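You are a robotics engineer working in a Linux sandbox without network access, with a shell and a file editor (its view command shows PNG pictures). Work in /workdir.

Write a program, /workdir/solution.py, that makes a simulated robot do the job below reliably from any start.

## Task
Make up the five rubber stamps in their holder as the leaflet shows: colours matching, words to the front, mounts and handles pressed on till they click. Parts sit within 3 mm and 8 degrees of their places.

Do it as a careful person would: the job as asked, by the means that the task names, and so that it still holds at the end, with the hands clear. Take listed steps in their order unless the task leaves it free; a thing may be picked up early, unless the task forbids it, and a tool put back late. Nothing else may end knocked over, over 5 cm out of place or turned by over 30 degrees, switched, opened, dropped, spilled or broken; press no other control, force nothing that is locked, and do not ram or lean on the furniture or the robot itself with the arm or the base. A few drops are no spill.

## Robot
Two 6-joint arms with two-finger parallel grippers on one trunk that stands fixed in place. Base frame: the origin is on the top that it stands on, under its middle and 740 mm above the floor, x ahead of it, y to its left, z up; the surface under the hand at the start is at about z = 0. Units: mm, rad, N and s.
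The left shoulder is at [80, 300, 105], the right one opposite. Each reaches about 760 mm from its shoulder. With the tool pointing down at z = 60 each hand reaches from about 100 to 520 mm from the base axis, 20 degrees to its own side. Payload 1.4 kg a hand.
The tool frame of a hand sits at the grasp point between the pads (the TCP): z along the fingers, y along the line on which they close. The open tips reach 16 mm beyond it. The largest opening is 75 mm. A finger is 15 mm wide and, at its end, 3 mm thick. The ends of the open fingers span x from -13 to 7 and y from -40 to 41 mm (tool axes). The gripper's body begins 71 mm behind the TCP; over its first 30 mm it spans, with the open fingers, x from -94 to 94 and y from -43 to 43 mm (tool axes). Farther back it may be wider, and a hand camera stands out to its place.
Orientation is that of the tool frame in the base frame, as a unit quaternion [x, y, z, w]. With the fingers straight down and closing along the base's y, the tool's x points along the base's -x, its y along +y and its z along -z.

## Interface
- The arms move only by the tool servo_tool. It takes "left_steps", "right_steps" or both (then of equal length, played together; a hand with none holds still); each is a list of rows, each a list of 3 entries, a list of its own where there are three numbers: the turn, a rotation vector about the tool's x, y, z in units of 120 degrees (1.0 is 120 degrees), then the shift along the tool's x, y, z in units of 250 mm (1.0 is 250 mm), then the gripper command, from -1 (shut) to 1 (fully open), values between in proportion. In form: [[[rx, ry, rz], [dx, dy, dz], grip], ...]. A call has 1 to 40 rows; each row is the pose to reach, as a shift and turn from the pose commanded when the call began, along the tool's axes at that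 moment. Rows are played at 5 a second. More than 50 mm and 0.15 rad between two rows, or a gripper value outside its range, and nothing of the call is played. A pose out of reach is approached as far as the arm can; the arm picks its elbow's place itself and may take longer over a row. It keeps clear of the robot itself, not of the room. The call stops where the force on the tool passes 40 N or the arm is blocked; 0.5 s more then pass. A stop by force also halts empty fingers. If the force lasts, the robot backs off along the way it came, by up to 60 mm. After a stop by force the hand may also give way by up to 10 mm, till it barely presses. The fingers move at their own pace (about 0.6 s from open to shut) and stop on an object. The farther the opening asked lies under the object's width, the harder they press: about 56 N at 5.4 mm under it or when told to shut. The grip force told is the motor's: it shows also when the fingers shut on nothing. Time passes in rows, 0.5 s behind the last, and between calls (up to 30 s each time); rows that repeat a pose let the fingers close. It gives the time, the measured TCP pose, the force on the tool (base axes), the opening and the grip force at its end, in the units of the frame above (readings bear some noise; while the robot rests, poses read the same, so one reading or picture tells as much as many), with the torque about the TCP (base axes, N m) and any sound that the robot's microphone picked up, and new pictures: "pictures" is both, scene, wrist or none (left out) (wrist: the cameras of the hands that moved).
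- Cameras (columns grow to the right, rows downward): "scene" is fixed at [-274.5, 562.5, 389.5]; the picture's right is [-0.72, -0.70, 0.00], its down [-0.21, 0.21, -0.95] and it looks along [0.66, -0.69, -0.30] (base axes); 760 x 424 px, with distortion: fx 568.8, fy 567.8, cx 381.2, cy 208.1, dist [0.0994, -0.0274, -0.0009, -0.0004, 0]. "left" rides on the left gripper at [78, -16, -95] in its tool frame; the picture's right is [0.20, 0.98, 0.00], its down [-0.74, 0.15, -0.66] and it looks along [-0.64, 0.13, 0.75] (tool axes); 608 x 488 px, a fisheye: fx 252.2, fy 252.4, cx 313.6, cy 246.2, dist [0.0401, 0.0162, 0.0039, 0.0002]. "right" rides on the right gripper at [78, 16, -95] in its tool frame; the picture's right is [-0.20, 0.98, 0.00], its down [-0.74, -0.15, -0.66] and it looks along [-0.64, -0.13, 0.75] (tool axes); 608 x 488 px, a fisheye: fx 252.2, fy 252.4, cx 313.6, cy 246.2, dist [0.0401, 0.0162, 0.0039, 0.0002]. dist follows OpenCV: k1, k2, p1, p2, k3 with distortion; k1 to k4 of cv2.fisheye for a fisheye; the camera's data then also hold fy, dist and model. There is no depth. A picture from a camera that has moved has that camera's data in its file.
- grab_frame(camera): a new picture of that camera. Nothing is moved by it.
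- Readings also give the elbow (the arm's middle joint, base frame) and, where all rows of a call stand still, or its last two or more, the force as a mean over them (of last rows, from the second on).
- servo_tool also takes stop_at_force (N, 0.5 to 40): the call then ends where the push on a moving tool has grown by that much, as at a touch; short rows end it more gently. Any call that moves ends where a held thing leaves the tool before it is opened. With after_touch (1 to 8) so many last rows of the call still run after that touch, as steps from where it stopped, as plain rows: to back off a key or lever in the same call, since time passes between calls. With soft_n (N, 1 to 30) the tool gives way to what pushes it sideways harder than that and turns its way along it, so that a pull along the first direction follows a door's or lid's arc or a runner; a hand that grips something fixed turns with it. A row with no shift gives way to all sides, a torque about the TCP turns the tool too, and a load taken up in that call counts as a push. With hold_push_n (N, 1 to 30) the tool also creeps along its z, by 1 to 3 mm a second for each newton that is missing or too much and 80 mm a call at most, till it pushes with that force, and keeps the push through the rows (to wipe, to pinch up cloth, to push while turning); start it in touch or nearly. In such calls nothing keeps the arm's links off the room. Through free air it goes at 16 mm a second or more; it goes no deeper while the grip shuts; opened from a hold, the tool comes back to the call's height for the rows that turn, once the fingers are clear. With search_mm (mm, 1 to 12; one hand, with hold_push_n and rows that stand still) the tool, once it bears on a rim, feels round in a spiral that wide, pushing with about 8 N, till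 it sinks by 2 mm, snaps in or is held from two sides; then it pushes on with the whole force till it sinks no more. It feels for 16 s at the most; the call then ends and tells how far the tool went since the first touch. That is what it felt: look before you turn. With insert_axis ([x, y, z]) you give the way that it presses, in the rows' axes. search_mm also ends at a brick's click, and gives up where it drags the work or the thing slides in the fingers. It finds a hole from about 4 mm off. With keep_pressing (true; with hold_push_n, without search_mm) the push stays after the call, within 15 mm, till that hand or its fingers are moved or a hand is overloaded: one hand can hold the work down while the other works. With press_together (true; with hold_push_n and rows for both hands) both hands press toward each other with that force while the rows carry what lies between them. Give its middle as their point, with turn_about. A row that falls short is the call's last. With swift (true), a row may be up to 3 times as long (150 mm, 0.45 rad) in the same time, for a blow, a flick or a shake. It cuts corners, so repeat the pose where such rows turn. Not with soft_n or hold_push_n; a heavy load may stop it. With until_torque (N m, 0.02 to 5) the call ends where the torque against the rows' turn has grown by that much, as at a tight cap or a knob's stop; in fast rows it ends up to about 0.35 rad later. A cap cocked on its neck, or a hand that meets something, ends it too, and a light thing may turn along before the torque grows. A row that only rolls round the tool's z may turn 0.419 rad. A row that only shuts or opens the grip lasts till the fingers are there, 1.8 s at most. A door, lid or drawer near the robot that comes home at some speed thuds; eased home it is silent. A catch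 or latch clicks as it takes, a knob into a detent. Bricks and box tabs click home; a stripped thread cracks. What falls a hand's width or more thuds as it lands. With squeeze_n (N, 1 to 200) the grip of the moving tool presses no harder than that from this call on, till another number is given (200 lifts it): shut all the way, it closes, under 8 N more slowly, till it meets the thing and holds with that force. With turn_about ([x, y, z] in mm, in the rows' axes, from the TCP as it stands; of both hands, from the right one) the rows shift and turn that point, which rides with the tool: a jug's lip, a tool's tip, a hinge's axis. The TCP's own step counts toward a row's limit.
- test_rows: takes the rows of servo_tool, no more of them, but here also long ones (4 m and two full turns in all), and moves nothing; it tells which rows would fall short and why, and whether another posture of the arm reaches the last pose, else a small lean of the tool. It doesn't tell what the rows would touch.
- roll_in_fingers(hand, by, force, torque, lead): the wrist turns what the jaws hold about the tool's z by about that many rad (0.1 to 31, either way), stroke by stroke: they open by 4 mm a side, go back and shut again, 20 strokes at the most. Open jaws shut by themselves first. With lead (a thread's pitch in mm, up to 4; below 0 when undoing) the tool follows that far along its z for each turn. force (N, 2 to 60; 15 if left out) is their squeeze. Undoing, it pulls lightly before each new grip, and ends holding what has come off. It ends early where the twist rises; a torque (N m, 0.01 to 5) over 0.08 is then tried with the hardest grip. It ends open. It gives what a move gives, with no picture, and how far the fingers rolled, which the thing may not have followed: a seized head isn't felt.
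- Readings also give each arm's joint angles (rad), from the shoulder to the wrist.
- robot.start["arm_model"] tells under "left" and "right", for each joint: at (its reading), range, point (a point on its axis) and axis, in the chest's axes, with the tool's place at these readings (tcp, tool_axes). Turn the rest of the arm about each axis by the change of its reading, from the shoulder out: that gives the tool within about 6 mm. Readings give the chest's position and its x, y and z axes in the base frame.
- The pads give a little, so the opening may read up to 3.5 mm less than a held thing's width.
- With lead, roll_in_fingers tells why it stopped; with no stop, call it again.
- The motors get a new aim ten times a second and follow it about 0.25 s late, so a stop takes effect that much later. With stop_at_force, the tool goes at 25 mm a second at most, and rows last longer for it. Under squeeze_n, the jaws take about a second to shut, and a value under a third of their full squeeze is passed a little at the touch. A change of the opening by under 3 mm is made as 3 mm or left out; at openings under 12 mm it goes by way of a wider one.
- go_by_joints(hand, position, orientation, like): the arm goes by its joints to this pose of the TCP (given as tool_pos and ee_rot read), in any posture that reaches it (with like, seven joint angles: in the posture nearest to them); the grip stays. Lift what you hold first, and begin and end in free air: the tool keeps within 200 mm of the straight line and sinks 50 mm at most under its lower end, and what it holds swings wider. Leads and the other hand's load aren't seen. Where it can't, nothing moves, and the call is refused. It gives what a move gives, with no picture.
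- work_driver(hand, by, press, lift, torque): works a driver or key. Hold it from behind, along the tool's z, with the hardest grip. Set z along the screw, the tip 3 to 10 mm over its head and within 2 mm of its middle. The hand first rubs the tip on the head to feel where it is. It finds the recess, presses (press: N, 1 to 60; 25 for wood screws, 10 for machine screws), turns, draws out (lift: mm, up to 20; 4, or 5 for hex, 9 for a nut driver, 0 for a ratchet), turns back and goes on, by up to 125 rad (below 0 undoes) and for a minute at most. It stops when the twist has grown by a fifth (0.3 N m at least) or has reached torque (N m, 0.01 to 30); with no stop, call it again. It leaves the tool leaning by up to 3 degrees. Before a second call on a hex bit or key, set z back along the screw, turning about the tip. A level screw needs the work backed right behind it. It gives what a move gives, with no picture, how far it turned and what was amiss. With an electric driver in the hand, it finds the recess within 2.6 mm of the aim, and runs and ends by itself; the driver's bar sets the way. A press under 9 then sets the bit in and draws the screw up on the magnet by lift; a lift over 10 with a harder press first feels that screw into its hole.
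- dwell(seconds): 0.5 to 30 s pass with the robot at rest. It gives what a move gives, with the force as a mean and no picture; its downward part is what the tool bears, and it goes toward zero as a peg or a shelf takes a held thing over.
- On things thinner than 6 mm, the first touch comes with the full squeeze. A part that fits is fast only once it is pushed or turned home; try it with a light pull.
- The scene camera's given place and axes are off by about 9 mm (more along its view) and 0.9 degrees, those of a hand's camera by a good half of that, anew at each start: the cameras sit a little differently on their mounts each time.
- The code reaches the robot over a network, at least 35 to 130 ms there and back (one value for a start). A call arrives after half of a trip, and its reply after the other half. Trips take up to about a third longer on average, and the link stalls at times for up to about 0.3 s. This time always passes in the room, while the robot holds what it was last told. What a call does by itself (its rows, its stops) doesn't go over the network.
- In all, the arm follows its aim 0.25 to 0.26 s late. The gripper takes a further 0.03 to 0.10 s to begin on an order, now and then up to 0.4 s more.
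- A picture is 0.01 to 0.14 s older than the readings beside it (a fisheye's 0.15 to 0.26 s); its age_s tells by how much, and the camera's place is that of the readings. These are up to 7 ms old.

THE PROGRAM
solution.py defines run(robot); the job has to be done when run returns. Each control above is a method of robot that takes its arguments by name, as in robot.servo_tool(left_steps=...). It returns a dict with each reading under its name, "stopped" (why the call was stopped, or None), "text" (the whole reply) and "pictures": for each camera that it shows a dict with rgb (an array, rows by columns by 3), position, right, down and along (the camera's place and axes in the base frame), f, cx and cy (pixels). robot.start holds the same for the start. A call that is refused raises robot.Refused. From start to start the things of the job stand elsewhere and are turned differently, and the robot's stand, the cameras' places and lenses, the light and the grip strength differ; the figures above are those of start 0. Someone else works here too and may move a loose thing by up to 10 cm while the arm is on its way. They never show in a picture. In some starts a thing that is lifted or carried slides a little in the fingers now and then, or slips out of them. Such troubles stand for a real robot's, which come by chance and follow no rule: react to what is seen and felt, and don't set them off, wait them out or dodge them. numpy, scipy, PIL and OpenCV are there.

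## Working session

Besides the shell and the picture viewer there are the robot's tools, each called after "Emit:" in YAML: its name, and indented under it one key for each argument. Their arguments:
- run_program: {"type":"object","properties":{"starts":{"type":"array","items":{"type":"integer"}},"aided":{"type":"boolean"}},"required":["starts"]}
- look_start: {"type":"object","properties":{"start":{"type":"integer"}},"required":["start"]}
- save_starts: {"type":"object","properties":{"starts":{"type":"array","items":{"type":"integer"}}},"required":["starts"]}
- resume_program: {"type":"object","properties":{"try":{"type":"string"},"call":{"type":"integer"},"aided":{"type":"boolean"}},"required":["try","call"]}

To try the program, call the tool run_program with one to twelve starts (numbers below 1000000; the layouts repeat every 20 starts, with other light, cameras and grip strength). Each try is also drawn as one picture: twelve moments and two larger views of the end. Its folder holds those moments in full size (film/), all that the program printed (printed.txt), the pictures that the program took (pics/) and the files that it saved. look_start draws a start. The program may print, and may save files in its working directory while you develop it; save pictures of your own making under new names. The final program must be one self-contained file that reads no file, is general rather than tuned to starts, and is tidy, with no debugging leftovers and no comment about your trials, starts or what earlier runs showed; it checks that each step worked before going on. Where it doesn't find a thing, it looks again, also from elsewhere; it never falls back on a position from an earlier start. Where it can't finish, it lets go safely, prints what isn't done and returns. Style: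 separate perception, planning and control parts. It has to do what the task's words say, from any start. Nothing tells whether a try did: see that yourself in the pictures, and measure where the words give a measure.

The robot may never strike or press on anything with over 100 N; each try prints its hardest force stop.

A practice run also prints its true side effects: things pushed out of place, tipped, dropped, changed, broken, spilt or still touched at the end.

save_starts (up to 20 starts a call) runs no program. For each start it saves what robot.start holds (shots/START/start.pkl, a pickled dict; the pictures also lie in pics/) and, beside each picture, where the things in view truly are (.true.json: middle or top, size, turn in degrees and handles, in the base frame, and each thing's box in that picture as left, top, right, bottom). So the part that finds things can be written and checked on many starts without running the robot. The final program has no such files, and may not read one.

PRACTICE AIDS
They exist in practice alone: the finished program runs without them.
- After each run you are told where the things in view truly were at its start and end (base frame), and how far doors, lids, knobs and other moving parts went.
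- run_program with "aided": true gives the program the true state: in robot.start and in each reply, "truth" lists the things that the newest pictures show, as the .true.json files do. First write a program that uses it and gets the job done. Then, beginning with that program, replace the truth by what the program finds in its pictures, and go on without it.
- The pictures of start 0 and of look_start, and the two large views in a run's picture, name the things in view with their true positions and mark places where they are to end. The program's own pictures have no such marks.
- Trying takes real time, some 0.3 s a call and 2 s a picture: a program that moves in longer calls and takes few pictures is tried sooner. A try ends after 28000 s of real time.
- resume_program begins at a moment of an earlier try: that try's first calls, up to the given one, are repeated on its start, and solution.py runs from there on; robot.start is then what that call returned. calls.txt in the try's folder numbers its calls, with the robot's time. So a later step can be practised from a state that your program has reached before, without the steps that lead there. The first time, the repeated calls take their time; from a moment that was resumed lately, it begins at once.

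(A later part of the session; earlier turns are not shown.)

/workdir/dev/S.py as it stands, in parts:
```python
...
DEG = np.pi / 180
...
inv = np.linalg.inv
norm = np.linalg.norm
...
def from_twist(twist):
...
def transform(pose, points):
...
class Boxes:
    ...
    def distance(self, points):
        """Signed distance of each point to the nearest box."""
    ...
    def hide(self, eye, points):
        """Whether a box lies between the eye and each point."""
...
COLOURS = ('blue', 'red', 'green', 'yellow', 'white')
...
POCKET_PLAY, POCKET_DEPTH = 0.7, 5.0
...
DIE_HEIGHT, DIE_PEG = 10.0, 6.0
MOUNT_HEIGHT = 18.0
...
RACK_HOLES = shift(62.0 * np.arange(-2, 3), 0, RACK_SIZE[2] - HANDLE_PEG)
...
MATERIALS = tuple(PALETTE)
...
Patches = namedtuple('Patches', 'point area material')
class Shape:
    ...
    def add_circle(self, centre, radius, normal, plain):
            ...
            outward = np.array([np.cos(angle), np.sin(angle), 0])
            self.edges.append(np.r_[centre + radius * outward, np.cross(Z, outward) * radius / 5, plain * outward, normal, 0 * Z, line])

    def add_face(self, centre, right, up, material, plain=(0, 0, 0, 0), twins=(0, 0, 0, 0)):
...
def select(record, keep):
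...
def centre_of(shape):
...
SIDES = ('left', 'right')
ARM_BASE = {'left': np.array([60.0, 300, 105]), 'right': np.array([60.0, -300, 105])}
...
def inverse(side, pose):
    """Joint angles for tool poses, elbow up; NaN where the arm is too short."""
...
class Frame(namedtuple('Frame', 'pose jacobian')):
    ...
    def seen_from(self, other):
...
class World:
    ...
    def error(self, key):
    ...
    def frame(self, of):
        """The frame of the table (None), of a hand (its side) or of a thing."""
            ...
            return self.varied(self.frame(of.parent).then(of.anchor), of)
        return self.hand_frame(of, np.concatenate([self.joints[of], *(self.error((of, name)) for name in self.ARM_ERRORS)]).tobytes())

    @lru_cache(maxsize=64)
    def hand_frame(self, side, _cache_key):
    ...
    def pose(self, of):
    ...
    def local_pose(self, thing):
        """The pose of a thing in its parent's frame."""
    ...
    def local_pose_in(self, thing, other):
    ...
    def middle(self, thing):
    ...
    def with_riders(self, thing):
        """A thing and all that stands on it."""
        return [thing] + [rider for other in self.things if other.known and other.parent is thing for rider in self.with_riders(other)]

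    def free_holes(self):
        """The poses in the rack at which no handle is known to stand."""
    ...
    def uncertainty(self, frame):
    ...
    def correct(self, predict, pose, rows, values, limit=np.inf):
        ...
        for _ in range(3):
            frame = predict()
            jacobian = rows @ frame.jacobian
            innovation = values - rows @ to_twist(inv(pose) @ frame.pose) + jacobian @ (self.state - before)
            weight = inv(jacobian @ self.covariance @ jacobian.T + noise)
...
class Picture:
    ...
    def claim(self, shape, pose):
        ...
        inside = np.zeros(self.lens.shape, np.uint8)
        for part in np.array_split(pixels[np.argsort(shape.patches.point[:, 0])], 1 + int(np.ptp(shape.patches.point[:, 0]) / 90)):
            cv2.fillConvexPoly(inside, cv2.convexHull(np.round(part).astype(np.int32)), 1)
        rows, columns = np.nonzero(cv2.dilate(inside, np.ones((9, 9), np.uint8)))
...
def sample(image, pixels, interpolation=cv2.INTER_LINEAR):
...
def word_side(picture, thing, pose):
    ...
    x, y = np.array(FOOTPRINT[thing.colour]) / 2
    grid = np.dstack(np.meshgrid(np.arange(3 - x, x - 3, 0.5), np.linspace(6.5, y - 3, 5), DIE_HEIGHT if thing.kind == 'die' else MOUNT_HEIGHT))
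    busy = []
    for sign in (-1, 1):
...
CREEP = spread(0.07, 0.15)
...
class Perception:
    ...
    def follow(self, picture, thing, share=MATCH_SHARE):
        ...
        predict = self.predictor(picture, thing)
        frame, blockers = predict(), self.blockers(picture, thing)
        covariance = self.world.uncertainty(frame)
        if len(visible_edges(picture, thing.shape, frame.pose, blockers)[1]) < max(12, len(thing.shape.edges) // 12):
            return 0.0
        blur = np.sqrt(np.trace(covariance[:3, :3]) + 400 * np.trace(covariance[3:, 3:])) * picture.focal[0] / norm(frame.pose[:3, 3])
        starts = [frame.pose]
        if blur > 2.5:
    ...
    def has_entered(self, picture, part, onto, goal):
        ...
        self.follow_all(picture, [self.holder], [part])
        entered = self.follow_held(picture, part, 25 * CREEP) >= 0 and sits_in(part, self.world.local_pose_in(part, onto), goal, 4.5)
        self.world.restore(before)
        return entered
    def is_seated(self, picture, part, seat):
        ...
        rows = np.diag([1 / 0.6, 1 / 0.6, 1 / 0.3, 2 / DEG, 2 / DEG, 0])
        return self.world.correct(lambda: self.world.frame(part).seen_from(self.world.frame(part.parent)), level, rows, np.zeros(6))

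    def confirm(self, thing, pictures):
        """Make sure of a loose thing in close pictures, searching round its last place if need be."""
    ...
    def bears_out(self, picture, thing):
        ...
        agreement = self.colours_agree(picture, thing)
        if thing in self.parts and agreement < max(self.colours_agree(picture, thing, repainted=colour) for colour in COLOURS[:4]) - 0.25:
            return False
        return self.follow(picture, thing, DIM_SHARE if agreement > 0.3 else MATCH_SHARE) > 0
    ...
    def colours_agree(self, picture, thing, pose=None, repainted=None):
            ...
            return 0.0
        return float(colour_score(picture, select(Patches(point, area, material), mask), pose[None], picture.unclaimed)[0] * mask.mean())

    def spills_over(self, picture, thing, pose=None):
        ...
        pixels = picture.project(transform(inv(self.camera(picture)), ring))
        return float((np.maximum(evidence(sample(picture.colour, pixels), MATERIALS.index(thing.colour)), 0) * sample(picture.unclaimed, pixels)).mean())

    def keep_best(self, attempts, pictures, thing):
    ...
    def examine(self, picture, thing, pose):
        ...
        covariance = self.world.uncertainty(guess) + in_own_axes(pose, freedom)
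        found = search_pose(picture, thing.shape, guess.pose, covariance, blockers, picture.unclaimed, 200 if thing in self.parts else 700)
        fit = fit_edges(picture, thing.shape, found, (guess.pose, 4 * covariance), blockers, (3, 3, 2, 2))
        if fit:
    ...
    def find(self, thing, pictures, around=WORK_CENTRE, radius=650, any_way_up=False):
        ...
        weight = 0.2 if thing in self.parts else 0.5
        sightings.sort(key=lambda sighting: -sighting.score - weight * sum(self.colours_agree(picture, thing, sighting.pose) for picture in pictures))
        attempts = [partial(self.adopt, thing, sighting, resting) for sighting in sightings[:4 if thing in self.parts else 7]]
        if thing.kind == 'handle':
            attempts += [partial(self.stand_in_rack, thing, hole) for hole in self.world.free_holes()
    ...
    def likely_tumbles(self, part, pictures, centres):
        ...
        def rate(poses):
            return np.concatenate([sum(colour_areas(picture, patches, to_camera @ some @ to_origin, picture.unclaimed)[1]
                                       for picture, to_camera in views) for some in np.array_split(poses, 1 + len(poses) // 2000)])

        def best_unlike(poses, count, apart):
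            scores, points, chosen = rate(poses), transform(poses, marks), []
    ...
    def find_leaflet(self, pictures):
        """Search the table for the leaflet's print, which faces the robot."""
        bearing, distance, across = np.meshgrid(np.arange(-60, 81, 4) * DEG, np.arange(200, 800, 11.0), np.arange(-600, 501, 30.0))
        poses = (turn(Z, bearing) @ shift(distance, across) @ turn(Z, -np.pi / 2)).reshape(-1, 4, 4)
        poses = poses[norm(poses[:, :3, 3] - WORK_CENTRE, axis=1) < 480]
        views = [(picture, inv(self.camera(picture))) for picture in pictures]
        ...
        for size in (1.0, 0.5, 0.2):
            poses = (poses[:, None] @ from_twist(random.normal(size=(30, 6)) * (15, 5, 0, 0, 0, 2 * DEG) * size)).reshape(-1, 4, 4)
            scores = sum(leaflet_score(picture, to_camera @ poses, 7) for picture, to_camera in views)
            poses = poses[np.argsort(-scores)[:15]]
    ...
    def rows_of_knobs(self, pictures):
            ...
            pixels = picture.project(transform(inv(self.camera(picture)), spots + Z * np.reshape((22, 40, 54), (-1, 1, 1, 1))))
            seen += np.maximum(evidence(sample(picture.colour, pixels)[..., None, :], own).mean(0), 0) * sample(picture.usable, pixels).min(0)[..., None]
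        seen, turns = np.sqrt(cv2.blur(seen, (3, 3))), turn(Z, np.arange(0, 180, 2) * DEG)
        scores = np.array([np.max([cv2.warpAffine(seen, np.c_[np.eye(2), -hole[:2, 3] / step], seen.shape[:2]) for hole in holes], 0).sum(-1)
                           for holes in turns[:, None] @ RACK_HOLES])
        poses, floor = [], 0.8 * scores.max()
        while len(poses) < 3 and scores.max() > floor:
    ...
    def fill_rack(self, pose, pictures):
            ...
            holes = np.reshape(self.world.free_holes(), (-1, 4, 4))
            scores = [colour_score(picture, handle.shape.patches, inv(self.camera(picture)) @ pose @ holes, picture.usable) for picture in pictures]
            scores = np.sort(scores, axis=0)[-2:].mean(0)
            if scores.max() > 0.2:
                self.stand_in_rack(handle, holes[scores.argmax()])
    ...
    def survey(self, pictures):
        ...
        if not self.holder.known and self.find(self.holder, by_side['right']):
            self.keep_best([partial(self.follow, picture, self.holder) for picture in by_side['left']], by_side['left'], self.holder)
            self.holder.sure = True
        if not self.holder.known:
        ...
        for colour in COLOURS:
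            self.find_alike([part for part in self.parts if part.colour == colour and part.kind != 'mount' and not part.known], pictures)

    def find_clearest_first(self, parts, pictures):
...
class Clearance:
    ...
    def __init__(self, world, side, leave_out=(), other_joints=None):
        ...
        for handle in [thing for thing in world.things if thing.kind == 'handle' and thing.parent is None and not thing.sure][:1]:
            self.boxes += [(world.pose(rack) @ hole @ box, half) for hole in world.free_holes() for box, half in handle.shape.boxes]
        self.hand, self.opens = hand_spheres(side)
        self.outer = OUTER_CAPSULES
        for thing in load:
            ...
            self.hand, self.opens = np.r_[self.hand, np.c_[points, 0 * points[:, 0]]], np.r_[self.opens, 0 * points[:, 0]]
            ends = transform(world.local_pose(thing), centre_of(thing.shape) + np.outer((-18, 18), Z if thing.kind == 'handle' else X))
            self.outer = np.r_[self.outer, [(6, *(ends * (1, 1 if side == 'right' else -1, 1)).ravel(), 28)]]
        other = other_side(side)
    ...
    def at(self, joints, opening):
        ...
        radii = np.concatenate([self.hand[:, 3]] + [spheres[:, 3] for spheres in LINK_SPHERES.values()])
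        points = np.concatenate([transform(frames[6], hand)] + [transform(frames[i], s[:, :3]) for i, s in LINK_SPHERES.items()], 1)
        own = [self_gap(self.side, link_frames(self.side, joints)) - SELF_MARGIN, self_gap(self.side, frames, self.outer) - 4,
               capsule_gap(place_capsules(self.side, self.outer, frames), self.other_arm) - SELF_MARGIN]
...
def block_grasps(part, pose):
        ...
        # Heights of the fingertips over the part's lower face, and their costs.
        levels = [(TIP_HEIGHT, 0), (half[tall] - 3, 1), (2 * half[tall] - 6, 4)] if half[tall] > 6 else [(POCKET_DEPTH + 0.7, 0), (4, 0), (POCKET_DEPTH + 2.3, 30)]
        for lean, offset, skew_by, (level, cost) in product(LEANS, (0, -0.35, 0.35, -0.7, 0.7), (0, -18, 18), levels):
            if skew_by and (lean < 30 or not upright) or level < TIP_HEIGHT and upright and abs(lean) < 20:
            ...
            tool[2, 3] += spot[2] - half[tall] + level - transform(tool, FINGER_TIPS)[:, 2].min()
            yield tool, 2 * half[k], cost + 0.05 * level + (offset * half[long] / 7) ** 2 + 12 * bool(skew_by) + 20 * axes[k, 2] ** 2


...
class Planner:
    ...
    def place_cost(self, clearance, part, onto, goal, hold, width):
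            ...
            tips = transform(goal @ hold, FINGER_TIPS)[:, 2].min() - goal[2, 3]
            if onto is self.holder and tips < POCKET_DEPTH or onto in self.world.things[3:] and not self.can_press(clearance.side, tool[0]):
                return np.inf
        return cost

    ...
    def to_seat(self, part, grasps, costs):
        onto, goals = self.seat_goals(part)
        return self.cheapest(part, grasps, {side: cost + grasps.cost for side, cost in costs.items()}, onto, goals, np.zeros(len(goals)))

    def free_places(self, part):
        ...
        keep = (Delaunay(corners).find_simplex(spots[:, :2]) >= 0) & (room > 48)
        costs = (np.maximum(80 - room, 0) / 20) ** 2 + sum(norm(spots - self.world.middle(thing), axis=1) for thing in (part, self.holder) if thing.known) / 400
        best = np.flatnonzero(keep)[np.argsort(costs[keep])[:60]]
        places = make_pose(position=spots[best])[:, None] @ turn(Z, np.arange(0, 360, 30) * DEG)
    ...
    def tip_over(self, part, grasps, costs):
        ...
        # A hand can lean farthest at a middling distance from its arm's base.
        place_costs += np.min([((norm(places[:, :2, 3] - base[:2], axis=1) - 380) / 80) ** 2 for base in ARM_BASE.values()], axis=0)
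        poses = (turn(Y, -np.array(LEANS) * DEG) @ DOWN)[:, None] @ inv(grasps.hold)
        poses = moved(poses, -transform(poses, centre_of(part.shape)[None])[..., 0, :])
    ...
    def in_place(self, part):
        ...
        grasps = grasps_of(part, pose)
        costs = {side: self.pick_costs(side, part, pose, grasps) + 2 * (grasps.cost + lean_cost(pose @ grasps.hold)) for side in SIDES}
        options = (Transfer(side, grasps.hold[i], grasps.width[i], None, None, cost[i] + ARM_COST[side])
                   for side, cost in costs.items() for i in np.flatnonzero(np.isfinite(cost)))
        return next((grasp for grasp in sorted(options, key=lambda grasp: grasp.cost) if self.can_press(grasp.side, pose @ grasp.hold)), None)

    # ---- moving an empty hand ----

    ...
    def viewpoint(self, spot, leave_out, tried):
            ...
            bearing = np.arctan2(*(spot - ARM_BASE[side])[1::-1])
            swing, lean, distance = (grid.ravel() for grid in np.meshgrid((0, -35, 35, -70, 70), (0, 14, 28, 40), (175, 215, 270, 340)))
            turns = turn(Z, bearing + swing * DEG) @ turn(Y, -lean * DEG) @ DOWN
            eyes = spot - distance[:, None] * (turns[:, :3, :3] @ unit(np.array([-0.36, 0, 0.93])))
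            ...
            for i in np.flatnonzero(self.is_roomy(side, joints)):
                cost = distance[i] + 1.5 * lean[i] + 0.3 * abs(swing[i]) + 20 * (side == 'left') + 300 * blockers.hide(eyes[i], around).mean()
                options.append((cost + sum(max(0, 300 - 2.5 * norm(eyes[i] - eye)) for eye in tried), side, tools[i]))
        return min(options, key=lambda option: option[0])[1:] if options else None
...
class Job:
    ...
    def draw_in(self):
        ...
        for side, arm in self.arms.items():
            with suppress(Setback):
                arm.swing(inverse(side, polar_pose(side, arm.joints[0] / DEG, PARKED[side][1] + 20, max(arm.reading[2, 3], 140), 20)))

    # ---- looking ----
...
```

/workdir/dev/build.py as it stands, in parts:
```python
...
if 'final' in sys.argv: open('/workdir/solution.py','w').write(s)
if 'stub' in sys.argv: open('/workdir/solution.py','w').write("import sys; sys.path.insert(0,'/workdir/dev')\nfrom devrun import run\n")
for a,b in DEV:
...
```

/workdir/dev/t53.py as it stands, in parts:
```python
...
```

```bash
cd /workdir; cp -r src /tmp/src_before_wrap; cat dev/ed.py; cat > /tmp/wrap.py <<'E'
import sys; sys.path.insert(0,'/workdir/dev')
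from ed import edit
edit('b_shapes',
("            self.edges.append(np.r_[centre + radius * outward, np.cross(Z, outward) * radius / 5, plain * outward, normal, 0 * Z, line])\n",
"            along = np.cross(Z, outward) * radius / 5\n            self.edges.append(np.r_[centre + radius * outward, along, plain * outward, normal, 0 * Z, line])\n"))
edit('d_world',
("        return self.hand_frame(of, np.concatenate([self.joints[of], *(self.error((of, name)) for name in self.ARM_ERRORS)]).tobytes())\n",
"        errors = [self.error((of, name)) for name in self.ARM_ERRORS]\n        return self.hand_frame(of, np.concatenate([self.joints[of], *errors]).tobytes())\n"),
("        return [thing] + [rider for other in self.things if other.known and other.parent is thing for rider in self.with_riders(other)]\n",
"        on_it = [other for other in self.things if other.known and other.parent is thing]\n        return [thing] + [rider for other in on_it for rider in self.with_riders(other)]\n"))
edit('e_vision',
("        for part in np.array_split(pixels[np.argsort(shape.patches.point[:, 0])], 1 + int(np.ptp(shape.patches.point[:, 0]) / 90)):\n",
"        along = shape.patches.point[:, 0]\n        for part in np.array_split(pixels[np.argsort(along)], 1 + int(np.ptp(along) / 90)):\n"),
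("    grid = np.dstack(np.meshgrid(np.arange(3 - x, x - 3, 0.5), np.linspace(6.5, y - 3, 5), DIE_HEIGHT if thing.kind == 'die' else MOUNT_HEIGHT))\n",
"    top = DIE_HEIGHT if thing.kind == 'die' else MOUNT_HEIGHT\n    grid = np.dstack(np.meshgrid(np.arange(3 - x, x - 3, 0.5), np.linspace(6.5, y - 3, 5), top))\n"))
edit('f_perception',
("        blur = np.sqrt(np.trace(covariance[:3, :3]) + 400 * np.trace(covariance[3:, 3:])) * picture.focal[0] / norm(frame.pose[:3, 3])\n",
"        doubt = np.sqrt(np.trace(covariance[:3, :3]) + 400 * np.trace(covariance[3:, 3:]))\n        blur = doubt * picture.focal[0] / norm(frame.pose[:3, 3])\n"),
("        entered = self.follow_held(picture, part, 25 * CREEP) >= 0 and sits_in(part, self.world.local_pose_in(part, onto), goal, 4.5)\n",
"        is_held = self.follow_held(picture, part, 25 * CREEP) >= 0\n        entered = is_held and sits_in(part, self.world.local_pose_in(part, onto), goal, 4.5)\n"),
("        return self.world.correct(lambda: self.world.frame(part).seen_from(self.world.frame(part.parent)), level, rows, np.zeros(6))\n",
"        return self.world.correct(lambda: self.world.frame(part).seen_from(self.world.frame(part.parent)),\n                                  level, rows, np.zeros(6))\n"),
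("        if thing in self.parts and agreement < max(self.colours_agree(picture, thing, repainted=colour) for colour in COLOURS[:4]) - 0.25:\n",
"        rivals = (self.colours_agree(picture, thing, repainted=colour) for colour in COLOURS[:4])\n        if thing in self.parts and agreement < max(rivals) - 0.25:\n"),
("        return float(colour_score(picture, select(Patches(point, area, material), mask), pose[None], picture.unclaimed)[0] * mask.mean())\n",
"        in_sight = select(Patches(point, area, material), mask)\n        return float(colour_score(picture, in_sight, pose[None], picture.unclaimed)[0] * mask.mean())\n"),
("        return float((np.maximum(evidence(sample(picture.colour, pixels), MATERIALS.index(thing.colour)), 0) * sample(picture.unclaimed, pixels)).mean())\n",
"        alike = np.maximum(evidence(sample(picture.colour, pixels), MATERIALS.index(thing.colour)), 0)\n        return float((alike * sample(picture.unclaimed, pixels)).mean())\n"),
("        found = search_pose(picture, thing.shape, guess.pose, covariance, blockers, picture.unclaimed, 200 if thing in self.parts else 700)\n",
"        samples = 200 if thing in self.parts else 700\n        found = search_pose(picture, thing.shape, guess.pose, covariance, blockers, picture.unclaimed, samples)\n"),
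("        frame = predict()\n        fit = fit_edges(picture, thing.shape, seen, (frame.pose, self.world.uncertainty(frame)), self.blockers(picture, thing), (3, 2, 2))\n",
"        frame, blockers = predict(), self.blockers(picture, thing)\n        fit = fit_edges(picture, thing.shape, seen, (frame.pose, self.world.uncertainty(frame)), blockers, (3, 2, 2))\n"),
("        sightings.sort(key=lambda sighting: -sighting.score - weight * sum(self.colours_agree(picture, thing, sighting.pose) for picture in pictures))\n",
"        sightings.sort(key=lambda sighting: -sighting.score\n                       - weight * sum(self.colours_agree(picture, thing, sighting.pose) for picture in pictures))\n"),
("                                       for picture, to_camera in views) for some in np.array_split(poses, 1 + len(poses) // 2000)])\n",
"                                       for picture, to_camera in views)\n                                   for some in np.array_split(poses, 1 + len(poses) // 2000)])\n"),
("        bearing, distance, across = np.meshgrid(np.arange(-60, 81, 4) * DEG, np.arange(200, 800, 11.0), np.arange(-600, 501, 30.0))\n",
"        bearing, distance, across = np.meshgrid(np.arange(-60, 81, 4) * DEG, np.arange(200, 800, 11.0),\n                                                np.arange(-600, 501, 30.0))\n"),
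("            poses = (poses[:, None] @ from_twist(random.normal(size=(30, 6)) * (15, 5, 0, 0, 0, 2 * DEG) * size)).reshape(-1, 4, 4)\n",
"            steps = from_twist(random.normal(size=(30, 6)) * (15, 5, 0, 0, 0, 2 * DEG) * size)\n            poses = (poses[:, None] @ steps).reshape(-1, 4, 4)\n"),
("            seen += np.maximum(evidence(sample(picture.colour, pixels)[..., None, :], own).mean(0), 0) * sample(picture.usable, pixels).min(0)[..., None]\n",
"            alike = np.maximum(evidence(sample(picture.colour, pixels)[..., None, :], own).mean(0), 0)\n            seen += alike * sample(picture.usable, pixels).min(0)[..., None]\n"),
("        scores = np.array([np.max([cv2.warpAffine(seen, np.c_[np.eye(2), -hole[:2, 3] / step], seen.shape[:2]) for hole in holes], 0).sum(-1)\n                           for holes in turns[:, None] @ RACK_HOLES])\n",
"        scores = np.array([np.max([cv2.warpAffine(seen, np.c_[np.eye(2), -hole[:2, 3] / step], seen.shape[:2])\n                                   for hole in holes], 0).sum(-1) for holes in turns[:, None] @ RACK_HOLES])\n"),
("            scores = [colour_score(picture, handle.shape.patches, inv(self.camera(picture)) @ pose @ holes, picture.usable) for picture in pictures]\n",
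"            scores = [colour_score(picture, handle.shape.patches, inv(self.camera(picture)) @ pose @ holes, picture.usable)\n                      for picture in pictures]\n"),
("            self.keep_best([partial(self.follow, picture, self.holder) for picture in by_side['left']], by_side['left'], self.holder)\n",
"            attempts = [partial(self.follow, picture, self.holder) for picture in by_side['left']]\n            self.keep_best(attempts, by_side['left'], self.holder)\n"),
("            self.find_alike([part for part in self.parts if part.colour == colour and part.kind != 'mount' and not part.known], pictures)\n",
"            unknown = [part for part in self.parts if part.colour == colour and part.kind != 'mount' and not part.known]\n            self.find_alike(unknown, pictures)\n"))
edit('g_planning',
("            self.boxes += [(world.pose(rack) @ hole @ box, half) for hole in world.free_holes() for box, half in handle.shape.boxes]\n",
"            self.boxes += [(world.pose(rack) @ hole @ box, half)\n                           for hole in world.free_holes() for box, half in handle.shape.boxes]\n"),
("            ends = transform(world.local_pose(thing), centre_of(thing.shape) + np.outer((-18, 18), Z if thing.kind == 'handle' else X))\n",
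"            length = np.outer((-18, 18), Z if thing.kind == 'handle' else X)\n            ends = transform(world.local_pose(thing), centre_of(thing.shape) + length)\n"),
("        points = np.concatenate([transform(frames[6], hand)] + [transform(frames[i], s[:, :3]) for i, s in LINK_SPHERES.items()], 1)\n",
"        links = [transform(frames[i], spheres[:, :3]) for i, spheres in LINK_SPHERES.items()]\n        points = np.concatenate([transform(frames[6], hand), *links], 1)\n"),
("        levels = [(TIP_HEIGHT, 0), (half[tall] - 3, 1), (2 * half[tall] - 6, 4)] if half[tall] > 6 else [(POCKET_DEPTH + 0.7, 0), (4, 0), (POCKET_DEPTH + 2.3, 30)]\n",
"        if half[tall] > 6:\n            levels = [(TIP_HEIGHT, 0), (half[tall] - 3, 1), (2 * half[tall] - 6, 4)]\n        else:\n            levels = [(POCKET_DEPTH + 0.7, 0), (4, 0), (POCKET_DEPTH + 2.3, 30)]\n"),
("            yield tool, 2 * half[k], cost + 0.05 * level + (offset * half[long] / 7) ** 2 + 12 * bool(skew_by) + 20 * axes[k, 2] ** 2\n",
"            yield tool, 2 * half[k], (cost + 0.05 * level + (offset * half[long] / 7) ** 2\n                                      + 12 * bool(skew_by) + 20 * axes[k, 2] ** 2)\n"),
("            if onto is self.holder and tips < POCKET_DEPTH or onto in self.world.things[3:] and not self.can_press(clearance.side, tool[0]):\n                return np.inf\n",
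"            if onto is self.holder and tips < POCKET_DEPTH:\n                return np.inf\n            if onto not in (None, self.holder) and not self.can_press(clearance.side, tool[0]):\n                return np.inf\n"),
("        return self.cheapest(part, grasps, {side: cost + grasps.cost for side, cost in costs.items()}, onto, goals, np.zeros(len(goals)))\n",
"        costs = {side: cost + grasps.cost for side, cost in costs.items()}\n        return self.cheapest(part, grasps, costs, onto, goals, np.zeros(len(goals)))\n"),
("        costs = (np.maximum(80 - room, 0) / 20) ** 2 + sum(norm(spots - self.world.middle(thing), axis=1) for thing in (part, self.holder) if thing.known) / 400\n",
"        way = sum(norm(spots - self.world.middle(thing), axis=1) for thing in (part, self.holder) if thing.known)\n        costs = (np.maximum(80 - room, 0) / 20) ** 2 + way / 400\n"),
("        place_costs += np.min([((norm(places[:, :2, 3] - base[:2], axis=1) - 380) / 80) ** 2 for base in ARM_BASE.values()], axis=0)\n",
"        place_costs += np.min([((norm(places[:, :2, 3] - base[:2], axis=1) - 380) / 80) ** 2 for base in ARM_BASE.values()], 0)\n"),
("        costs = {side: self.pick_costs(side, part, pose, grasps) + 2 * (grasps.cost + lean_cost(pose @ grasps.hold)) for side in SIDES}\n",
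"        awkwardness = 2 * (grasps.cost + lean_cost(pose @ grasps.hold))\n        costs = {side: self.pick_costs(side, part, pose, grasps) + awkwardness for side in SIDES}\n"),
("        return next((grasp for grasp in sorted(options, key=lambda grasp: grasp.cost) if self.can_press(grasp.side, pose @ grasp.hold)), None)\n",
"        return next((grasp for grasp in sorted(options, key=lambda grasp: grasp.cost)\n                     if self.can_press(grasp.side, pose @ grasp.hold)), None)\n"),
("            swing, lean, distance = (grid.ravel() for grid in np.meshgrid((0, -35, 35, -70, 70), (0, 14, 28, 40), (175, 215, 270, 340)))\n",
"            swing, lean, distance = map(np.ravel, np.meshgrid((0, -35, 35, -70, 70), (0, 14, 28, 40), (175, 215, 270, 340)))\n"),
("                cost = distance[i] + 1.5 * lean[i] + 0.3 * abs(swing[i]) + 20 * (side == 'left') + 300 * blockers.hide(eyes[i], around).mean()\n",
"                hidden = blockers.hide(eyes[i], around).mean()\n                cost = distance[i] + 1.5 * lean[i] + 0.3 * abs(swing[i]) + 20 * (side == 'left') + 300 * hidden\n"))
edit('i_job',
("            with suppress(Setback):\n                arm.swing(inverse(side, polar_pose(side, arm.joints[0] / DEG, PARKED[side][1] + 20, max(arm.reading[2, 3], 140), 20)))\n",
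"            pose = polar_pose(side, arm.joints[0] / DEG, PARKED[side][1] + 20, max(arm.reading[2, 3], 140), 20)\n            with suppress(Setback):\n                arm.swing(inverse(side, pose))\n"))
E
python /tmp/wrap.py; awk 'length>130 {print FILENAME":"FNR": "length}' src/*.py; python dev/build.py; cd dev; OMP_NUM_THREADS=1 python t53.py 029_start80 029_start96; OMP_NUM_THREADS=1 timeout 400 python tplan.py 2>&1 | tail -22 | cut -c1-200
```

```text
def edit(p,*pairs):
    p=p if p.startswith('/') else '/workdir/src/'+p.replace('.py','')+'.py';s=open(p).read()
    for a,b in pairs:
        assert s.count(a)==1,(p,a,s.count(a))
        s=s.replace(a,b)
    open(p,'w').write(s)
def between(p,a,b,new):
    p=p if p.startswith('/') else '/workdir/src/'+p.replace('.py','')+'.py';s=open(p).read()
    assert s.count(a)==1,(a,s.count(a));i=s.index(a);j=s.index(b,i)
    open(p,'w').write(s[:i]+new+s[j:])
029_start80 98s leaflet 3.19 [ 613. -197.] -92; yellow die [103, 102, 117, 110] d10 a2
029_start96 88s leaflet 2.98 [562. -21.] -47; blue die [210, 216, 210, 212] d9 a-0; red die [183, 173, 183, 182] d5 a-0; green die [142, 142, 139, 139] d5 a-0
```

```bash
cd /workdir/dev; cat tplan.py | head -40; OMP_NUM_THREADS=1 timeout 120 python -u tplan.py 3 2>&1 | tail -5 | cut -c1-300
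```

```text
from common import *
LF={0:(614,-197,-91),1:(545,76,-45),5:(622,-136,-90),7:(638,-237,-90),9:(566,-216,-89),12:(488,113,-43),13:(466,70,-45),15:(496,94,-44),16:(561,-22,-47),17:(637,-233,-90),18:(539,-3,-45),19:(507,105,-46),6:(505,-175,-90),2:(510,100,-45)}
PARK={'left':(5,170,195,22),'right':(-30,200,195,22)}
def truth_world(s):
    w=new_world(s);tr=truth(s);T={t.name:t for t in w.things};c=spread(1,1)
    x,y,a=LF.get(s%20,(620,-200,-90));w.put(T['leaflet'],None,shift(x,y)@turn(Z,a*DEG)@shift(0,-96.5),c)
    for t in w.things:
        if t.name in tr: w.put(t,None,tr[t.name],c)
        elif t.kind=='handle':
            if tr.get('lying',[0])[0]==t.colour: w.put(t,None,shift(*tr['lying'][1][:2])@turn(Z,tr['lying'][2]*DEG)@resting_poses('handle',t.colour)[0],c)
            else: w.put(t,None,tr['rack']@shift(62*(('red','yellow','white','blue','green').index(t.colour)-2),0,6),c)
    for h in SIDES: w.joints[h]=inverse(h,polar_pose(h,*PARK[h]))
    return w,T
def lean(M): return np.degrees(np.arccos(-M[2,2]))
def sim(s):
    w,T=truth_world(s);pl=Planner(w);out=[];t0=time.time();c=spread(1,1);nroute=0
    for t in w.things[3:]:
        o=t.kind[0]+t.colour[0]+':'
        if not t.known or not pl.seat_of(t)[0].known: out.append(o+'?');continue
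        for k in range(3):
            v=pl.viewpoint(transform(w.pose(t),centre_of(t.shape)),[t],[])
            if v is None: o+='NOVIEW '
            tf=pl.transfer(t)
            if tf is None: o+='NOPLAN';break
            h=tf.side;g=other_side(h);w.joints[g]=inverse(g,polar_pose(g,*PARK[g]));P=w.pose(t)@tf.hold
            q=w.joints_for(h,approach(P,PICK_RISE)[0]);r=pl.route(h,q,75)
            if r is None: o+='NOROUTE1 '
            w.joints[h]=q;w.put(t,h,inv(tf.hold),c);G=w.pose(tf.onto)@tf.goal@tf.hold
            q=w.joints_for(h,approach(G,pl.rise(t,tf.onto))[0]);r2=pl.route(h,q,tf.width)
            if r2 is None: o+='NOROUTE2 '
            w.joints[h]=q;w.put(t,tf.onto,tf.goal,c);o+='%s%.0f'%(h[0].upper(),tf.cost)+('(%.0f/%.0f)'%(lean(P),lean(G)) if max(lean(P),lean(G))>15 else '')
            nroute+=len(r if r is not None else [])+len(r2 if r2 is not None else [])
            if tf.onto is not None: break
        if not o.endswith(':R0'): out.append(o)
    print(s,'%.0fs'%(time.time()-t0),nroute,*out,flush=True)
if __name__=='__main__':
    for s in map(int,sys.argv[1:]): sim(s)
3 18s 37 db:L3 dr:L2 dg:L7R0 dy:R1 dw:R1
```

```bash
cd /workdir; python dev/build.py final; cp solution.py dev/solution_v030.py; python -c "import ast;ast.parse(open('solution.py').read())"; wc solution.py; grep -n "open(\|import sys\|pickle" solution.py
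```

```text
  2578  16159 136360 solution.py
```

Emit:
run_program:
  starts: [101,102,103,104,105,106,108,109]

```text
start 101: the program ran to its end; ended at 1286 s after 790 calls; force stops 0; side effects: none; picture: runs/030_start101/film.png
truly, at the start (base frame, mm): stamp holder middle [278.0, -125.0, 10.0], turned -44.0 degrees; blue stamp die middle [71.0, 161.0, 8.0], turned 164.0 degrees; red stamp die middle [153.0, -158.0, 8.0], turned 45.0 degrees; green stamp die middle [360.0, 64.0, 8.0], turned 122.0 degrees; yellow stamp die middle [185.0, 75.0, 8.0], turned 139.0 degrees; white stamp die middle [291.0, 213.0, 8.0], turned 5.0 degrees; received stamp mount middle [587.0, -197.0, 9.0], turned -53.0 degrees; blue stamp handle middle [406.0, -77.0, 35.0], turned -46.0 degrees; urgent stamp mount middle [657.0, -321.0, 9.0], turned -63.0 degrees; red stamp handle middle [277.0, 57.0, 35.0], turned -46.0 degrees; copy stamp mount middle [479.0, -391.0, 9.0], turned -16.0 degrees; green stamp handle middle [449.0, -121.0, 35.0], turned -46.0 degrees; paid stamp mount middle [475.0, -253.0, 9.0], turned -111.0 degrees; yellow stamp handle middle [320.0, 12.0, 35.0], turned -46.0 degrees; void stamp mount middle [532.0, -500.0, 9.0], turned -29.0 degrees; white stamp handle middle [363.0, -32.0, 35.0], turned -46.0 degrees
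truly, at the end (base frame, mm): stamp holder middle [278.0, -125.0, 10.0], turned -44.0 degrees; blue stamp die middle [187.0, -37.0, 24.0], turned -44.0 degrees; red stamp die middle [240.0, -90.0, 24.0], turned -44.0 degrees; green stamp die middle [290.0, -136.0, 24.0], turned -44.0 degrees; yellow stamp die middle [336.0, -180.0, 24.0], turned -44.0 degrees; white stamp die middle [377.0, -221.0, 24.0], turned -44.0 degrees; received stamp mount middle [187.0, -37.0, 35.0], turned -44.0 degrees; blue stamp handle middle [187.0, -37.0, 63.0], turned -179.0 degrees; urgent stamp mount middle [240.0, -90.0, 35.0], turned -44.0 degrees; red stamp handle middle [240.0, -90.0, 63.0], turned -44.0 degrees; copy stamp mount middle [290.0, -136.0, 35.0], turned -45.0 degrees; green stamp handle middle [290.0, -136.0, 63.0], turned -60.0 degrees; paid stamp mount middle [336.0, -180.0, 35.0], turned -44.0 degrees; yellow stamp handle middle [336.0, -180.0, 63.0], turned -89.0 degrees; void stamp mount middle [377.0, -221.0, 35.0], turned -44.0 degrees; white stamp handle middle [377.0, -221.0, 63.0], turned -89.0 degrees
All five stamps are made up.

start 102: the program ran to its end; ended at 1157 s after 716 calls; force stops 0; side effects: none; picture: runs/030_start102/film.png
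truly, at the start (base frame, mm): stamp holder middle [304.0, -193.0, 10.0], turned -39.0 degrees; blue stamp die middle [225.0, 124.0, 8.0], turned -110.0 degrees; red stamp die middle [136.0, 116.0, 8.0], turned 122.0 degrees; green stamp die middle [228.0, 17.0, 8.0], turned 54.0 degrees; yellow stamp die middle [251.0, 239.0, 8.0], turned -32.0 degrees; white stamp die middle [365.0, 38.0, 8.0], turned -87.0 degrees; received stamp mount middle [581.0, -193.0, 9.0], turned -45.0 degrees; blue stamp handle middle [414.0, -145.0, 35.0], turned -50.0 degrees; urgent stamp mount middle [595.0, -303.0, 9.0], turned 46.0 degrees; red stamp handle middle [294.0, -3.0, 35.0], turned -50.0 degrees; copy stamp mount middle [413.0, -413.0, 9.0], turned -62.0 degrees; green stamp handle middle [454.0, -193.0, 35.0], turned -50.0 degrees; paid stamp mount middle [538.0, -268.0, 9.0], turned -55.0 degrees; yellow stamp handle middle [334.0, -51.0, 35.0], turned -50.0 degrees; void stamp mount middle [543.0, -448.0, 9.0], turned -46.0 degrees; white stamp handle middle [374.0, -98.0, 35.0], turned -50.0 degrees
truly, at the end (base frame, mm): stamp holder middle [304.0, -193.0, 10.0], turned -39.0 degrees; blue stamp die middle [207.0, -113.0, 24.0], turned -39.0 degrees; red stamp die middle [264.0, -159.0, 24.0], turned -39.0 degrees; green stamp die middle [317.0, -202.0, 24.0], turned -39.0 degrees; yellow stamp die middle [366.0, -242.0, 24.0], turned -39.0 degrees; white stamp die middle [411.0, -279.0, 24.0], turned -39.0 degrees; received stamp mount middle [207.0, -113.0, 35.0], turned -39.0 degrees; urgent stamp mount middle [264.0, -159.0, 35.0], turned -39.0 degrees; red stamp handle middle [264.0, -159.0, 63.0], turned 142.0 degrees; copy stamp mount middle [317.0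, -202.0, 35.0], turned -39.0 degrees; green stamp handle middle [317.0, -202.0, 63.0], turned -54.0 degrees; paid stamp mount middle [366.0, -242.0, 35.0], turned -39.0 degrees; yellow stamp handle middle [366.0, -242.0, 63.0], turned -10.0 degrees; void stamp mount middle [411.0, -279.0, 35.0], turned -39.0 degrees; white stamp handle middle [411.0, -279.0, 63.0], turned -69.0 degrees; handle block middle [373.0, -98.0, 8.0], turned -50.0 degrees
All five stamps are made up.

start 103: the program ran to its end; ended at 1103 s after 677 calls; force stops 0; side effects: none; picture: runs/030_start103/film.png
truly, at the start (base frame, mm): stamp holder middle [235.0, -164.0, 10.0], turned -77.0 degrees; blue stamp die middle [507.0, 81.0, 8.0], turned 173.0 degrees; red stamp die middle [232.0, 251.0, 8.0], turned -5.0 degrees; green stamp die middle [378.0, 234.0, 8.0], turned -113.0 degrees; yellow stamp die middle [337.0, 90.0, 8.0], turned 121.0 degrees; white stamp die middle [426.0, -8.0, 8.0], turned -52.0 degrees; received stamp mount middle [413.0, -449.0, 9.0], turned -127.0 degrees; blue stamp handle middle [402.0, -287.0, 35.0], turned -87.0 degrees; urgent stamp mount middle [340.0, -574.0, 9.0], turned -169.0 degrees; red stamp handle middle [392.0, -101.0, 35.0], turned -87.0 degrees; copy stamp mount middle [180.0, -437.0, 9.0], turned 156.0 degrees; green stamp handle middle [406.0, -349.0, 35.0], turned -87.0 degrees; paid stamp mount middle [255.0, -471.0, 9.0], turned -105.0 degrees; yellow stamp handle middle [395.0, -163.0, 35.0], turned -87.0 degrees; void stamp mount middle [320.0, -475.0, 9.0], turned -63.0 degrees; white stamp handle middle [399.0, -225.0, 35.0], turned -87.0 degrees
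truly, at the end (base frame, mm): stamp holder middle [235.0, -164.0, 10.0], turned -77.0 degrees; blue stamp die middle [207.0, -40.0, 24.0], turned -77.0 degrees; red stamp die middle [223.0, -114.0, 24.0], turned -77.0 degrees; green stamp die middle [239.0, -179.0, 24.0], turned -77.0 degrees; yellow stamp die middle [253.0, -242.0, 24.0], turned -77.0 degrees; white stamp die middle [267.0, -298.0, 24.0], turned -77.0 degrees; received stamp mount middle [207.0, -40.0, 35.0], turned -77.0 degrees; blue stamp handle middle [207.0, -40.0, 63.0], turned -33.0 degrees; urgent stamp mount middle [223.0, -114.0, 35.0], turned -77.0 degrees; red stamp handle middle [223.0, -114.0, 63.0], turned 118.0 degrees; copy stamp mount middle [239.0, -179.0, 35.0], turned -77.0 degrees; green stamp handle middle [239.0, -179.0, 63.0], turned 42.0 degrees; paid stamp mount middle [253.0, -242.0, 35.0], turned -78.0 degrees; yellow stamp handle middle [253.0, -242.0, 63.0], turned -18.0 degrees; void stamp mount middle [267.0, -298.0, 35.0], turned -77.0 degrees; white stamp handle middle [267.0, -298.0, 63.0], turned -152.0 degrees
All five stamps are made up.

start 104: the program ran to its end; ended at 1438 s after 828 calls; force stops 0; side effects: none; picture: runs/030_start104/film.png
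truly, at the start (base frame, mm): stamp holder middle [334.0, -194.0, 10.0], turned -92.0 degrees; blue stamp die middle [502.0, 78.0, 8.0], turned 72.0 degrees; red stamp die middle [236.0, -108.0, 8.0], turned -4.0 degrees; green stamp die middle [440.0, 12.0, 8.0], turned -116.0 degrees; yellow stamp die middle [434.0, 161.0, 8.0], turned -108.0 degrees; white stamp die middle [246.0, 124.0, 8.0], turned -121.0 degrees; received stamp mount middle [505.0, -510.0, 9.0], turned -93.0 degrees; blue stamp handle middle [424.0, -325.0, 35.0], turned -89.0 degrees; urgent stamp mount middle [412.0, -629.0, 9.0], turned -100.0 degrees; red stamp handle middle [419.0, -139.0, 35.0], turned -89.0 degrees; copy stamp mount middle [274.0, -499.0, 9.0], turned -153.0 degrees; green stamp handle middle [425.0, -387.0, 35.0], turned -89.0 degrees; paid stamp mount middle [366.0, -512.0, 9.0], turned -78.0 degrees; yellow stamp handle middle [421.0, -201.0, 35.0], turned -89.0 degrees; void stamp mount middle [314.0, -600.0, 9.0], turned -179.0 degrees; white stamp handle middle [422.0, -263.0, 35.0], turned -89.0 degrees
truly, at the end (base frame, mm): stamp holder middle [334.0, -194.0, 10.0], turned -92.0 degrees; blue stamp die middle [339.0, -68.0, 24.0], turned -92.0 degrees; red stamp die middle [336.0, -142.0, 24.0], turned -92.0 degrees; green stamp die middle [333.0, -210.0, 24.0], turned -92.0 degrees; yellow stamp die middle [331.0, -273.0, 24.0], turned -92.0 degrees; white stamp die middle [329.0, -332.0, 24.0], turned -92.0 degrees; received stamp mount middle [339.0, -68.0, 35.0], turned -93.0 degrees; blue stamp handle middle [339.0, -68.0, 63.0], turned -138.0 degrees; urgent stamp mount middle [336.0, -142.0, 35.0], turned -92.0 degrees; red stamp handle middle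 [336.0, -142.0, 63.0], turned -77.0 degrees; copy stamp mount middle [333.0, -210.0, 35.0], turned -93.0 degrees; green stamp handle middle [333.0, -210.0, 63.0], turned -78.0 degrees; paid stamp mount middle [331.0, -273.0, 35.0], turned -92.0 degrees; yellow stamp handle middle [331.0, -273.0, 63.0], turned -106.0 degrees; void stamp mount middle [329.0, -332.0, 35.0], turned -92.0 degrees; white stamp handle middle [329.0, -332.0, 63.0], turned -167.0 degrees
blue mount: it does not go in
All five stamps are made up.

start 105: the program ran to its end; ended at 1205 s after 737 calls; force stops 0; side effects: none; picture: runs/030_start105/film.png
truly, at the start (base frame, mm): stamp holder middle [299.0, -179.0, 10.0], turned -84.0 degrees; blue stamp die middle [467.0, 45.0, 8.0], turned -153.0 degrees; red stamp die middle [554.0, 227.0, 8.0], turned -15.0 degrees; green stamp die middle [535.0, 152.0, 8.0], turned 116.0 degrees; yellow stamp die middle [449.0, 313.0, 8.0], turned 131.0 degrees; white stamp die middle [178.0, 32.0, 8.0], turned 162.0 degrees; received stamp mount middle [401.0, -462.0, 9.0], turned -105.0 degrees; blue stamp handle middle [438.0, -228.0, 35.0], turned -89.0 degrees; urgent stamp mount middle [479.0, -462.0, 9.0], turned -103.0 degrees; red stamp handle middle [435.0, -42.0, 35.0], turned -89.0 degrees; copy stamp mount middle [178.0, -376.0, 9.0], turned -170.0 degrees; green stamp handle middle [440.0, -290.0, 35.0], turned -89.0 degrees; paid stamp mount middle [434.0, -372.0, 9.0], turned -74.0 degrees; yellow stamp handle middle [436.0, -104.0, 35.0], turned -89.0 degrees; void stamp mount middle [313.0, -515.0, 9.0], turned -69.0 degrees; white stamp handle middle [437.0, -166.0, 35.0], turned -89.0 degrees
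truly, at the end (base frame, mm): stamp holder middle [299.0, -179.0, 10.0], turned -84.0 degrees; blue stamp die middle [286.0, -53.0, 24.0], turned -85.0 degrees; red stamp die middle [293.0, -127.0, 24.0], turned -84.0 degrees; green stamp die middle [300.0, -195.0, 24.0], turned -84.0 degrees; yellow stamp die middle [307.0, -258.0, 24.0], turned -84.0 degrees; white stamp die middle [312.0, -316.0, 24.0], turned -84.0 degrees; received stamp mount middle [286.0, -53.0, 35.0], turned -85.0 degrees; blue stamp handle middle [286.0, -53.0, 63.0], turned -70.0 degrees; urgent stamp mount middle [293.0, -127.0, 35.0], turned -84.0 degrees; red stamp handle middle [293.0, -127.0, 63.0], turned -84.0 degrees; copy stamp mount middle [300.0, -195.0, 35.0], turned -85.0 degrees; green stamp handle middle [300.0, -195.0, 63.0], turned 110.0 degrees; paid stamp mount middle [307.0, -258.0, 35.0], turned -85.0 degrees; yellow stamp handle middle [307.0, -258.0, 63.0], turned -70.0 degrees; void stamp mount middle [312.0, -316.0, 35.0], turned -85.0 degrees; white stamp handle middle [312.0, -316.0, 63.0], turned -70.0 degrees
All five stamps are made up.

start 106: the program ran to its end; ended at 256 s after 157 calls; force stops 0; side effects: none; picture: runs/030_start106/film.png
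truly, at the start (base frame, mm): stamp holder middle [311.0, -226.0, 10.0], turned -83.0 degrees; blue stamp die middle [492.0, 164.0, 8.0], turned -65.0 degrees; red stamp die middle [194.0, -143.0, 8.0], turned 4.0 degrees; green stamp die middle [302.0, 85.0, 8.0], turned -109.0 degrees; yellow stamp die middle [231.0, 75.0, 8.0], turned 87.0 degrees; white stamp die middle [374.0, 24.0, 8.0], turned 77.0 degrees; blue stamp handle middle [415.0, -286.0, 35.0], turned -89.0 degrees; urgent stamp mount middle [405.0, -581.0, 9.0], turned -65.0 degrees; red stamp handle middle [413.0, -100.0, 35.0], turned -89.0 degrees; copy stamp mount middle [212.0, -506.0, 9.0], turned -49.0 degrees; green stamp handle middle [415.0, -348.0, 35.0], turned -89.0 degrees; paid stamp mount middle [461.0, -490.0, 9.0], turned -105.0 degrees; yellow stamp handle middle [413.0, -162.0, 35.0], turned -89.0 degrees; void stamp mount middle [193.0, -597.0, 9.0], turned 128.0 degrees; white stamp handle middle [414.0, -224.0, 35.0], turned -89.0 degrees; handle block middle [414.0, -224.0, 8.0], turned -89.0 degrees
truly, at the end (base frame, mm): stamp holder middle [311.0, -226.0, 10.0], turned -83.0 degrees; blue stamp die middle [492.0, 164.0, 8.0], turned -65.0 degrees; red stamp die middle [194.0, -143.0, 8.0], turned 4.0 degrees; urgent stamp mount middle [405.0, -581.0, 9.0], turned -65.0 degrees; copy stamp mount middle [212.0, -506.0, 9.0], turned -49.0 degrees
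blue die: the blue die is not to be found
red die: the red die is not to be found
green die: the green die is not to be found
yellow die: the yellow die is not to be found
white die: the white die is not to be found
blue die: the blue die is not to be found
red die: the red die is not to be found
green die: the green die is not to be found
yellow die: the yellow die is not to be found
white die: the white die is not to be found
blue die: the blue die is not to be found
red die: the red die is not to be found
green die: the green die is not to be found
yellow die: the yellow die is not to be found
white die: the white die is not to be found
blue die: the blue die is not to be found
red die: the red die is not to be found
green die: the green die is not to be found
yellow die: the yellow die is not to be found
white die: the white die is not to be found
Not done: blue die, red die, green die, yellow die, white die, blue mount, red mount, green mount, yellow mount, white mount, blue handle, red handle, green handle, yellow handle, white handle

start 108: the program ran to its end; ended at 1654 s after 963 calls; force stops 0; side effects: none; picture: runs/030_start108/film.png
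truly, at the start (base frame, mm): stamp holder middle [313.0, -199.0, 10.0], turned -90.0 degrees; blue stamp die middle [198.0, -47.0, 8.0], turned 48.0 degrees; red stamp die middle [476.0, 103.0, 8.0], turned -69.0 degrees; green stamp die middle [189.0, -210.0, 8.0], turned 125.0 degrees; yellow stamp die middle [273.0, 101.0, 8.0], turned 129.0 degrees; white stamp die middle [426.0, 213.0, 8.0], turned 116.0 degrees; received stamp mount middle [529.0, -459.0, 9.0], turned -125.0 degrees; blue stamp handle middle [409.0, -340.0, 35.0], turned -95.0 degrees; urgent stamp mount middle [401.0, -573.0, 9.0], turned -82.0 degrees; red stamp handle middle [426.0, -155.0, 35.0], turned -95.0 degrees; copy stamp mount middle [244.0, -513.0, 9.0], turned -69.0 degrees; green stamp handle middle [403.0, -402.0, 35.0], turned -95.0 degrees; paid stamp mount middle [441.0, -475.0, 9.0], turned -56.0 degrees; yellow stamp handle middle [421.0, -217.0, 35.0], turned -95.0 degrees; void stamp mount middle [307.0, -551.0, 9.0], turned -84.0 degrees; white stamp handle middle [415.0, -278.0, 35.0], turned -95.0 degrees
truly, at the end (base frame, mm): stamp holder middle [313.0, -199.0, 10.0], turned -90.0 degrees; blue stamp die middle [312.0, -72.0, 24.0], turned -90.0 degrees; red stamp die middle [313.0, -146.0, 24.0], turned -90.0 degrees; green stamp die middle [313.0, -215.0, 24.0], turned -90.0 degrees; yellow stamp die middle [314.0, -279.0, 24.0], turned -90.0 degrees; white stamp die middle [314.0, -336.0, 24.0], turned -90.0 degrees; received stamp mount middle [312.0, -72.0, 35.0], turned -89.0 degrees; blue stamp handle middle [312.0, -72.0, 63.0], turned -89.0 degrees; urgent stamp mount middle [313.0, -146.0, 35.0], turned -90.0 degrees; red stamp handle middle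 [313.0, -146.0, 63.0], turned -90.0 degrees; copy stamp mount middle [313.0, -215.0, 35.0], turned -90.0 degrees; green stamp handle middle [313.0, -215.0, 63.0], turned -30.0 degrees; paid stamp mount middle [314.0, -279.0, 35.0], turned -89.0 degrees; yellow stamp handle middle [314.0, -279.0, 63.0], turned -105.0 degrees; void stamp mount middle [314.0, -336.0, 35.0], turned -89.0 degrees; white stamp handle middle [314.0, -336.0, 63.0], turned -134.0 degrees
red die: it does not go in
white die: the fingers did not close on it as they should
white die: the fingers did not close on it as they should
All five stamps are made up.

start 109: the program ran to its end; ended at 1147 s after 743 calls; force stops 0; side effects: none; picture: runs/030_start109/film.png
truly, at the start (base frame, mm): stamp holder middle [298.0, -261.0, 10.0], turned -87.0 degrees; blue stamp die middle [86.0, -102.0, 8.0], turned -18.0 degrees; red stamp die middle [358.0, -30.0, 8.0], turned 66.0 degrees; green stamp die middle [447.0, 75.0, 8.0], turned -31.0 degrees; yellow stamp die middle [434.0, 197.0, 8.0], turned 46.0 degrees; white stamp die middle [246.0, 51.0, 8.0], turned -95.0 degrees; received stamp mount middle [489.0, -530.0, 9.0], turned -92.0 degrees; blue stamp handle middle [400.0, -327.0, 35.0], turned -90.0 degrees; urgent stamp mount middle [439.0, -608.0, 9.0], turned -135.0 degrees; red stamp handle middle [401.0, -141.0, 35.0], turned -90.0 degrees; copy stamp mount middle [281.0, -482.0, 9.0], turned -135.0 degrees; green stamp handle middle [399.0, -389.0, 35.0], turned -90.0 degrees; paid stamp mount middle [423.0, -473.0, 9.0], turned 117.0 degrees; yellow stamp handle middle [400.0, -203.0, 35.0], turned -90.0 degrees; void stamp mount middle [328.0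, -608.0, 9.0], turned -76.0 degrees; white stamp handle middle [400.0, -265.0, 35.0], turned -90.0 degrees
truly, at the end (base frame, mm): stamp holder middle [298.0, -261.0, 10.0], turned -87.0 degrees; blue stamp die middle [291.0, -135.0, 24.0], turned -87.0 degrees; red stamp die middle [296.0, -208.0, 24.0], turned -87.0 degrees; green stamp die middle [299.0, -277.0, 24.0], turned -86.0 degrees; yellow stamp die middle [303.0, -341.0, 24.0], turned -87.0 degrees; white stamp die middle [306.0, -399.0, 24.0], turned -87.0 degrees; received stamp mount middle [291.0, -135.0, 35.0], turned -87.0 degrees; blue stamp handle middle [291.0, -135.0, 63.0], turned 48.0 degrees; urgent stamp mount middle [296.0, -208.0, 35.0], turned -87.0 degrees; red stamp handle middle [296.0, -208.0, 63.0], turned -178.0 degrees; copy stamp mount middle [299.0, -277.0, 35.0], turned -86.0 degrees; green stamp handle middle [299.0, -277.0, 63.0], turned 19.0 degrees; paid stamp mount middle [303.0, -341.0, 35.0], turned -87.0 degrees; yellow stamp handle middle [303.0, -341.0, 63.0], turned -27.0 degrees; void stamp mount middle [306.0, -399.0, 35.0], turned -86.0 degrees; white stamp handle middle [306.0, -399.0, 63.0], turned -176.0 degrees
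All five stamps are made up.
```

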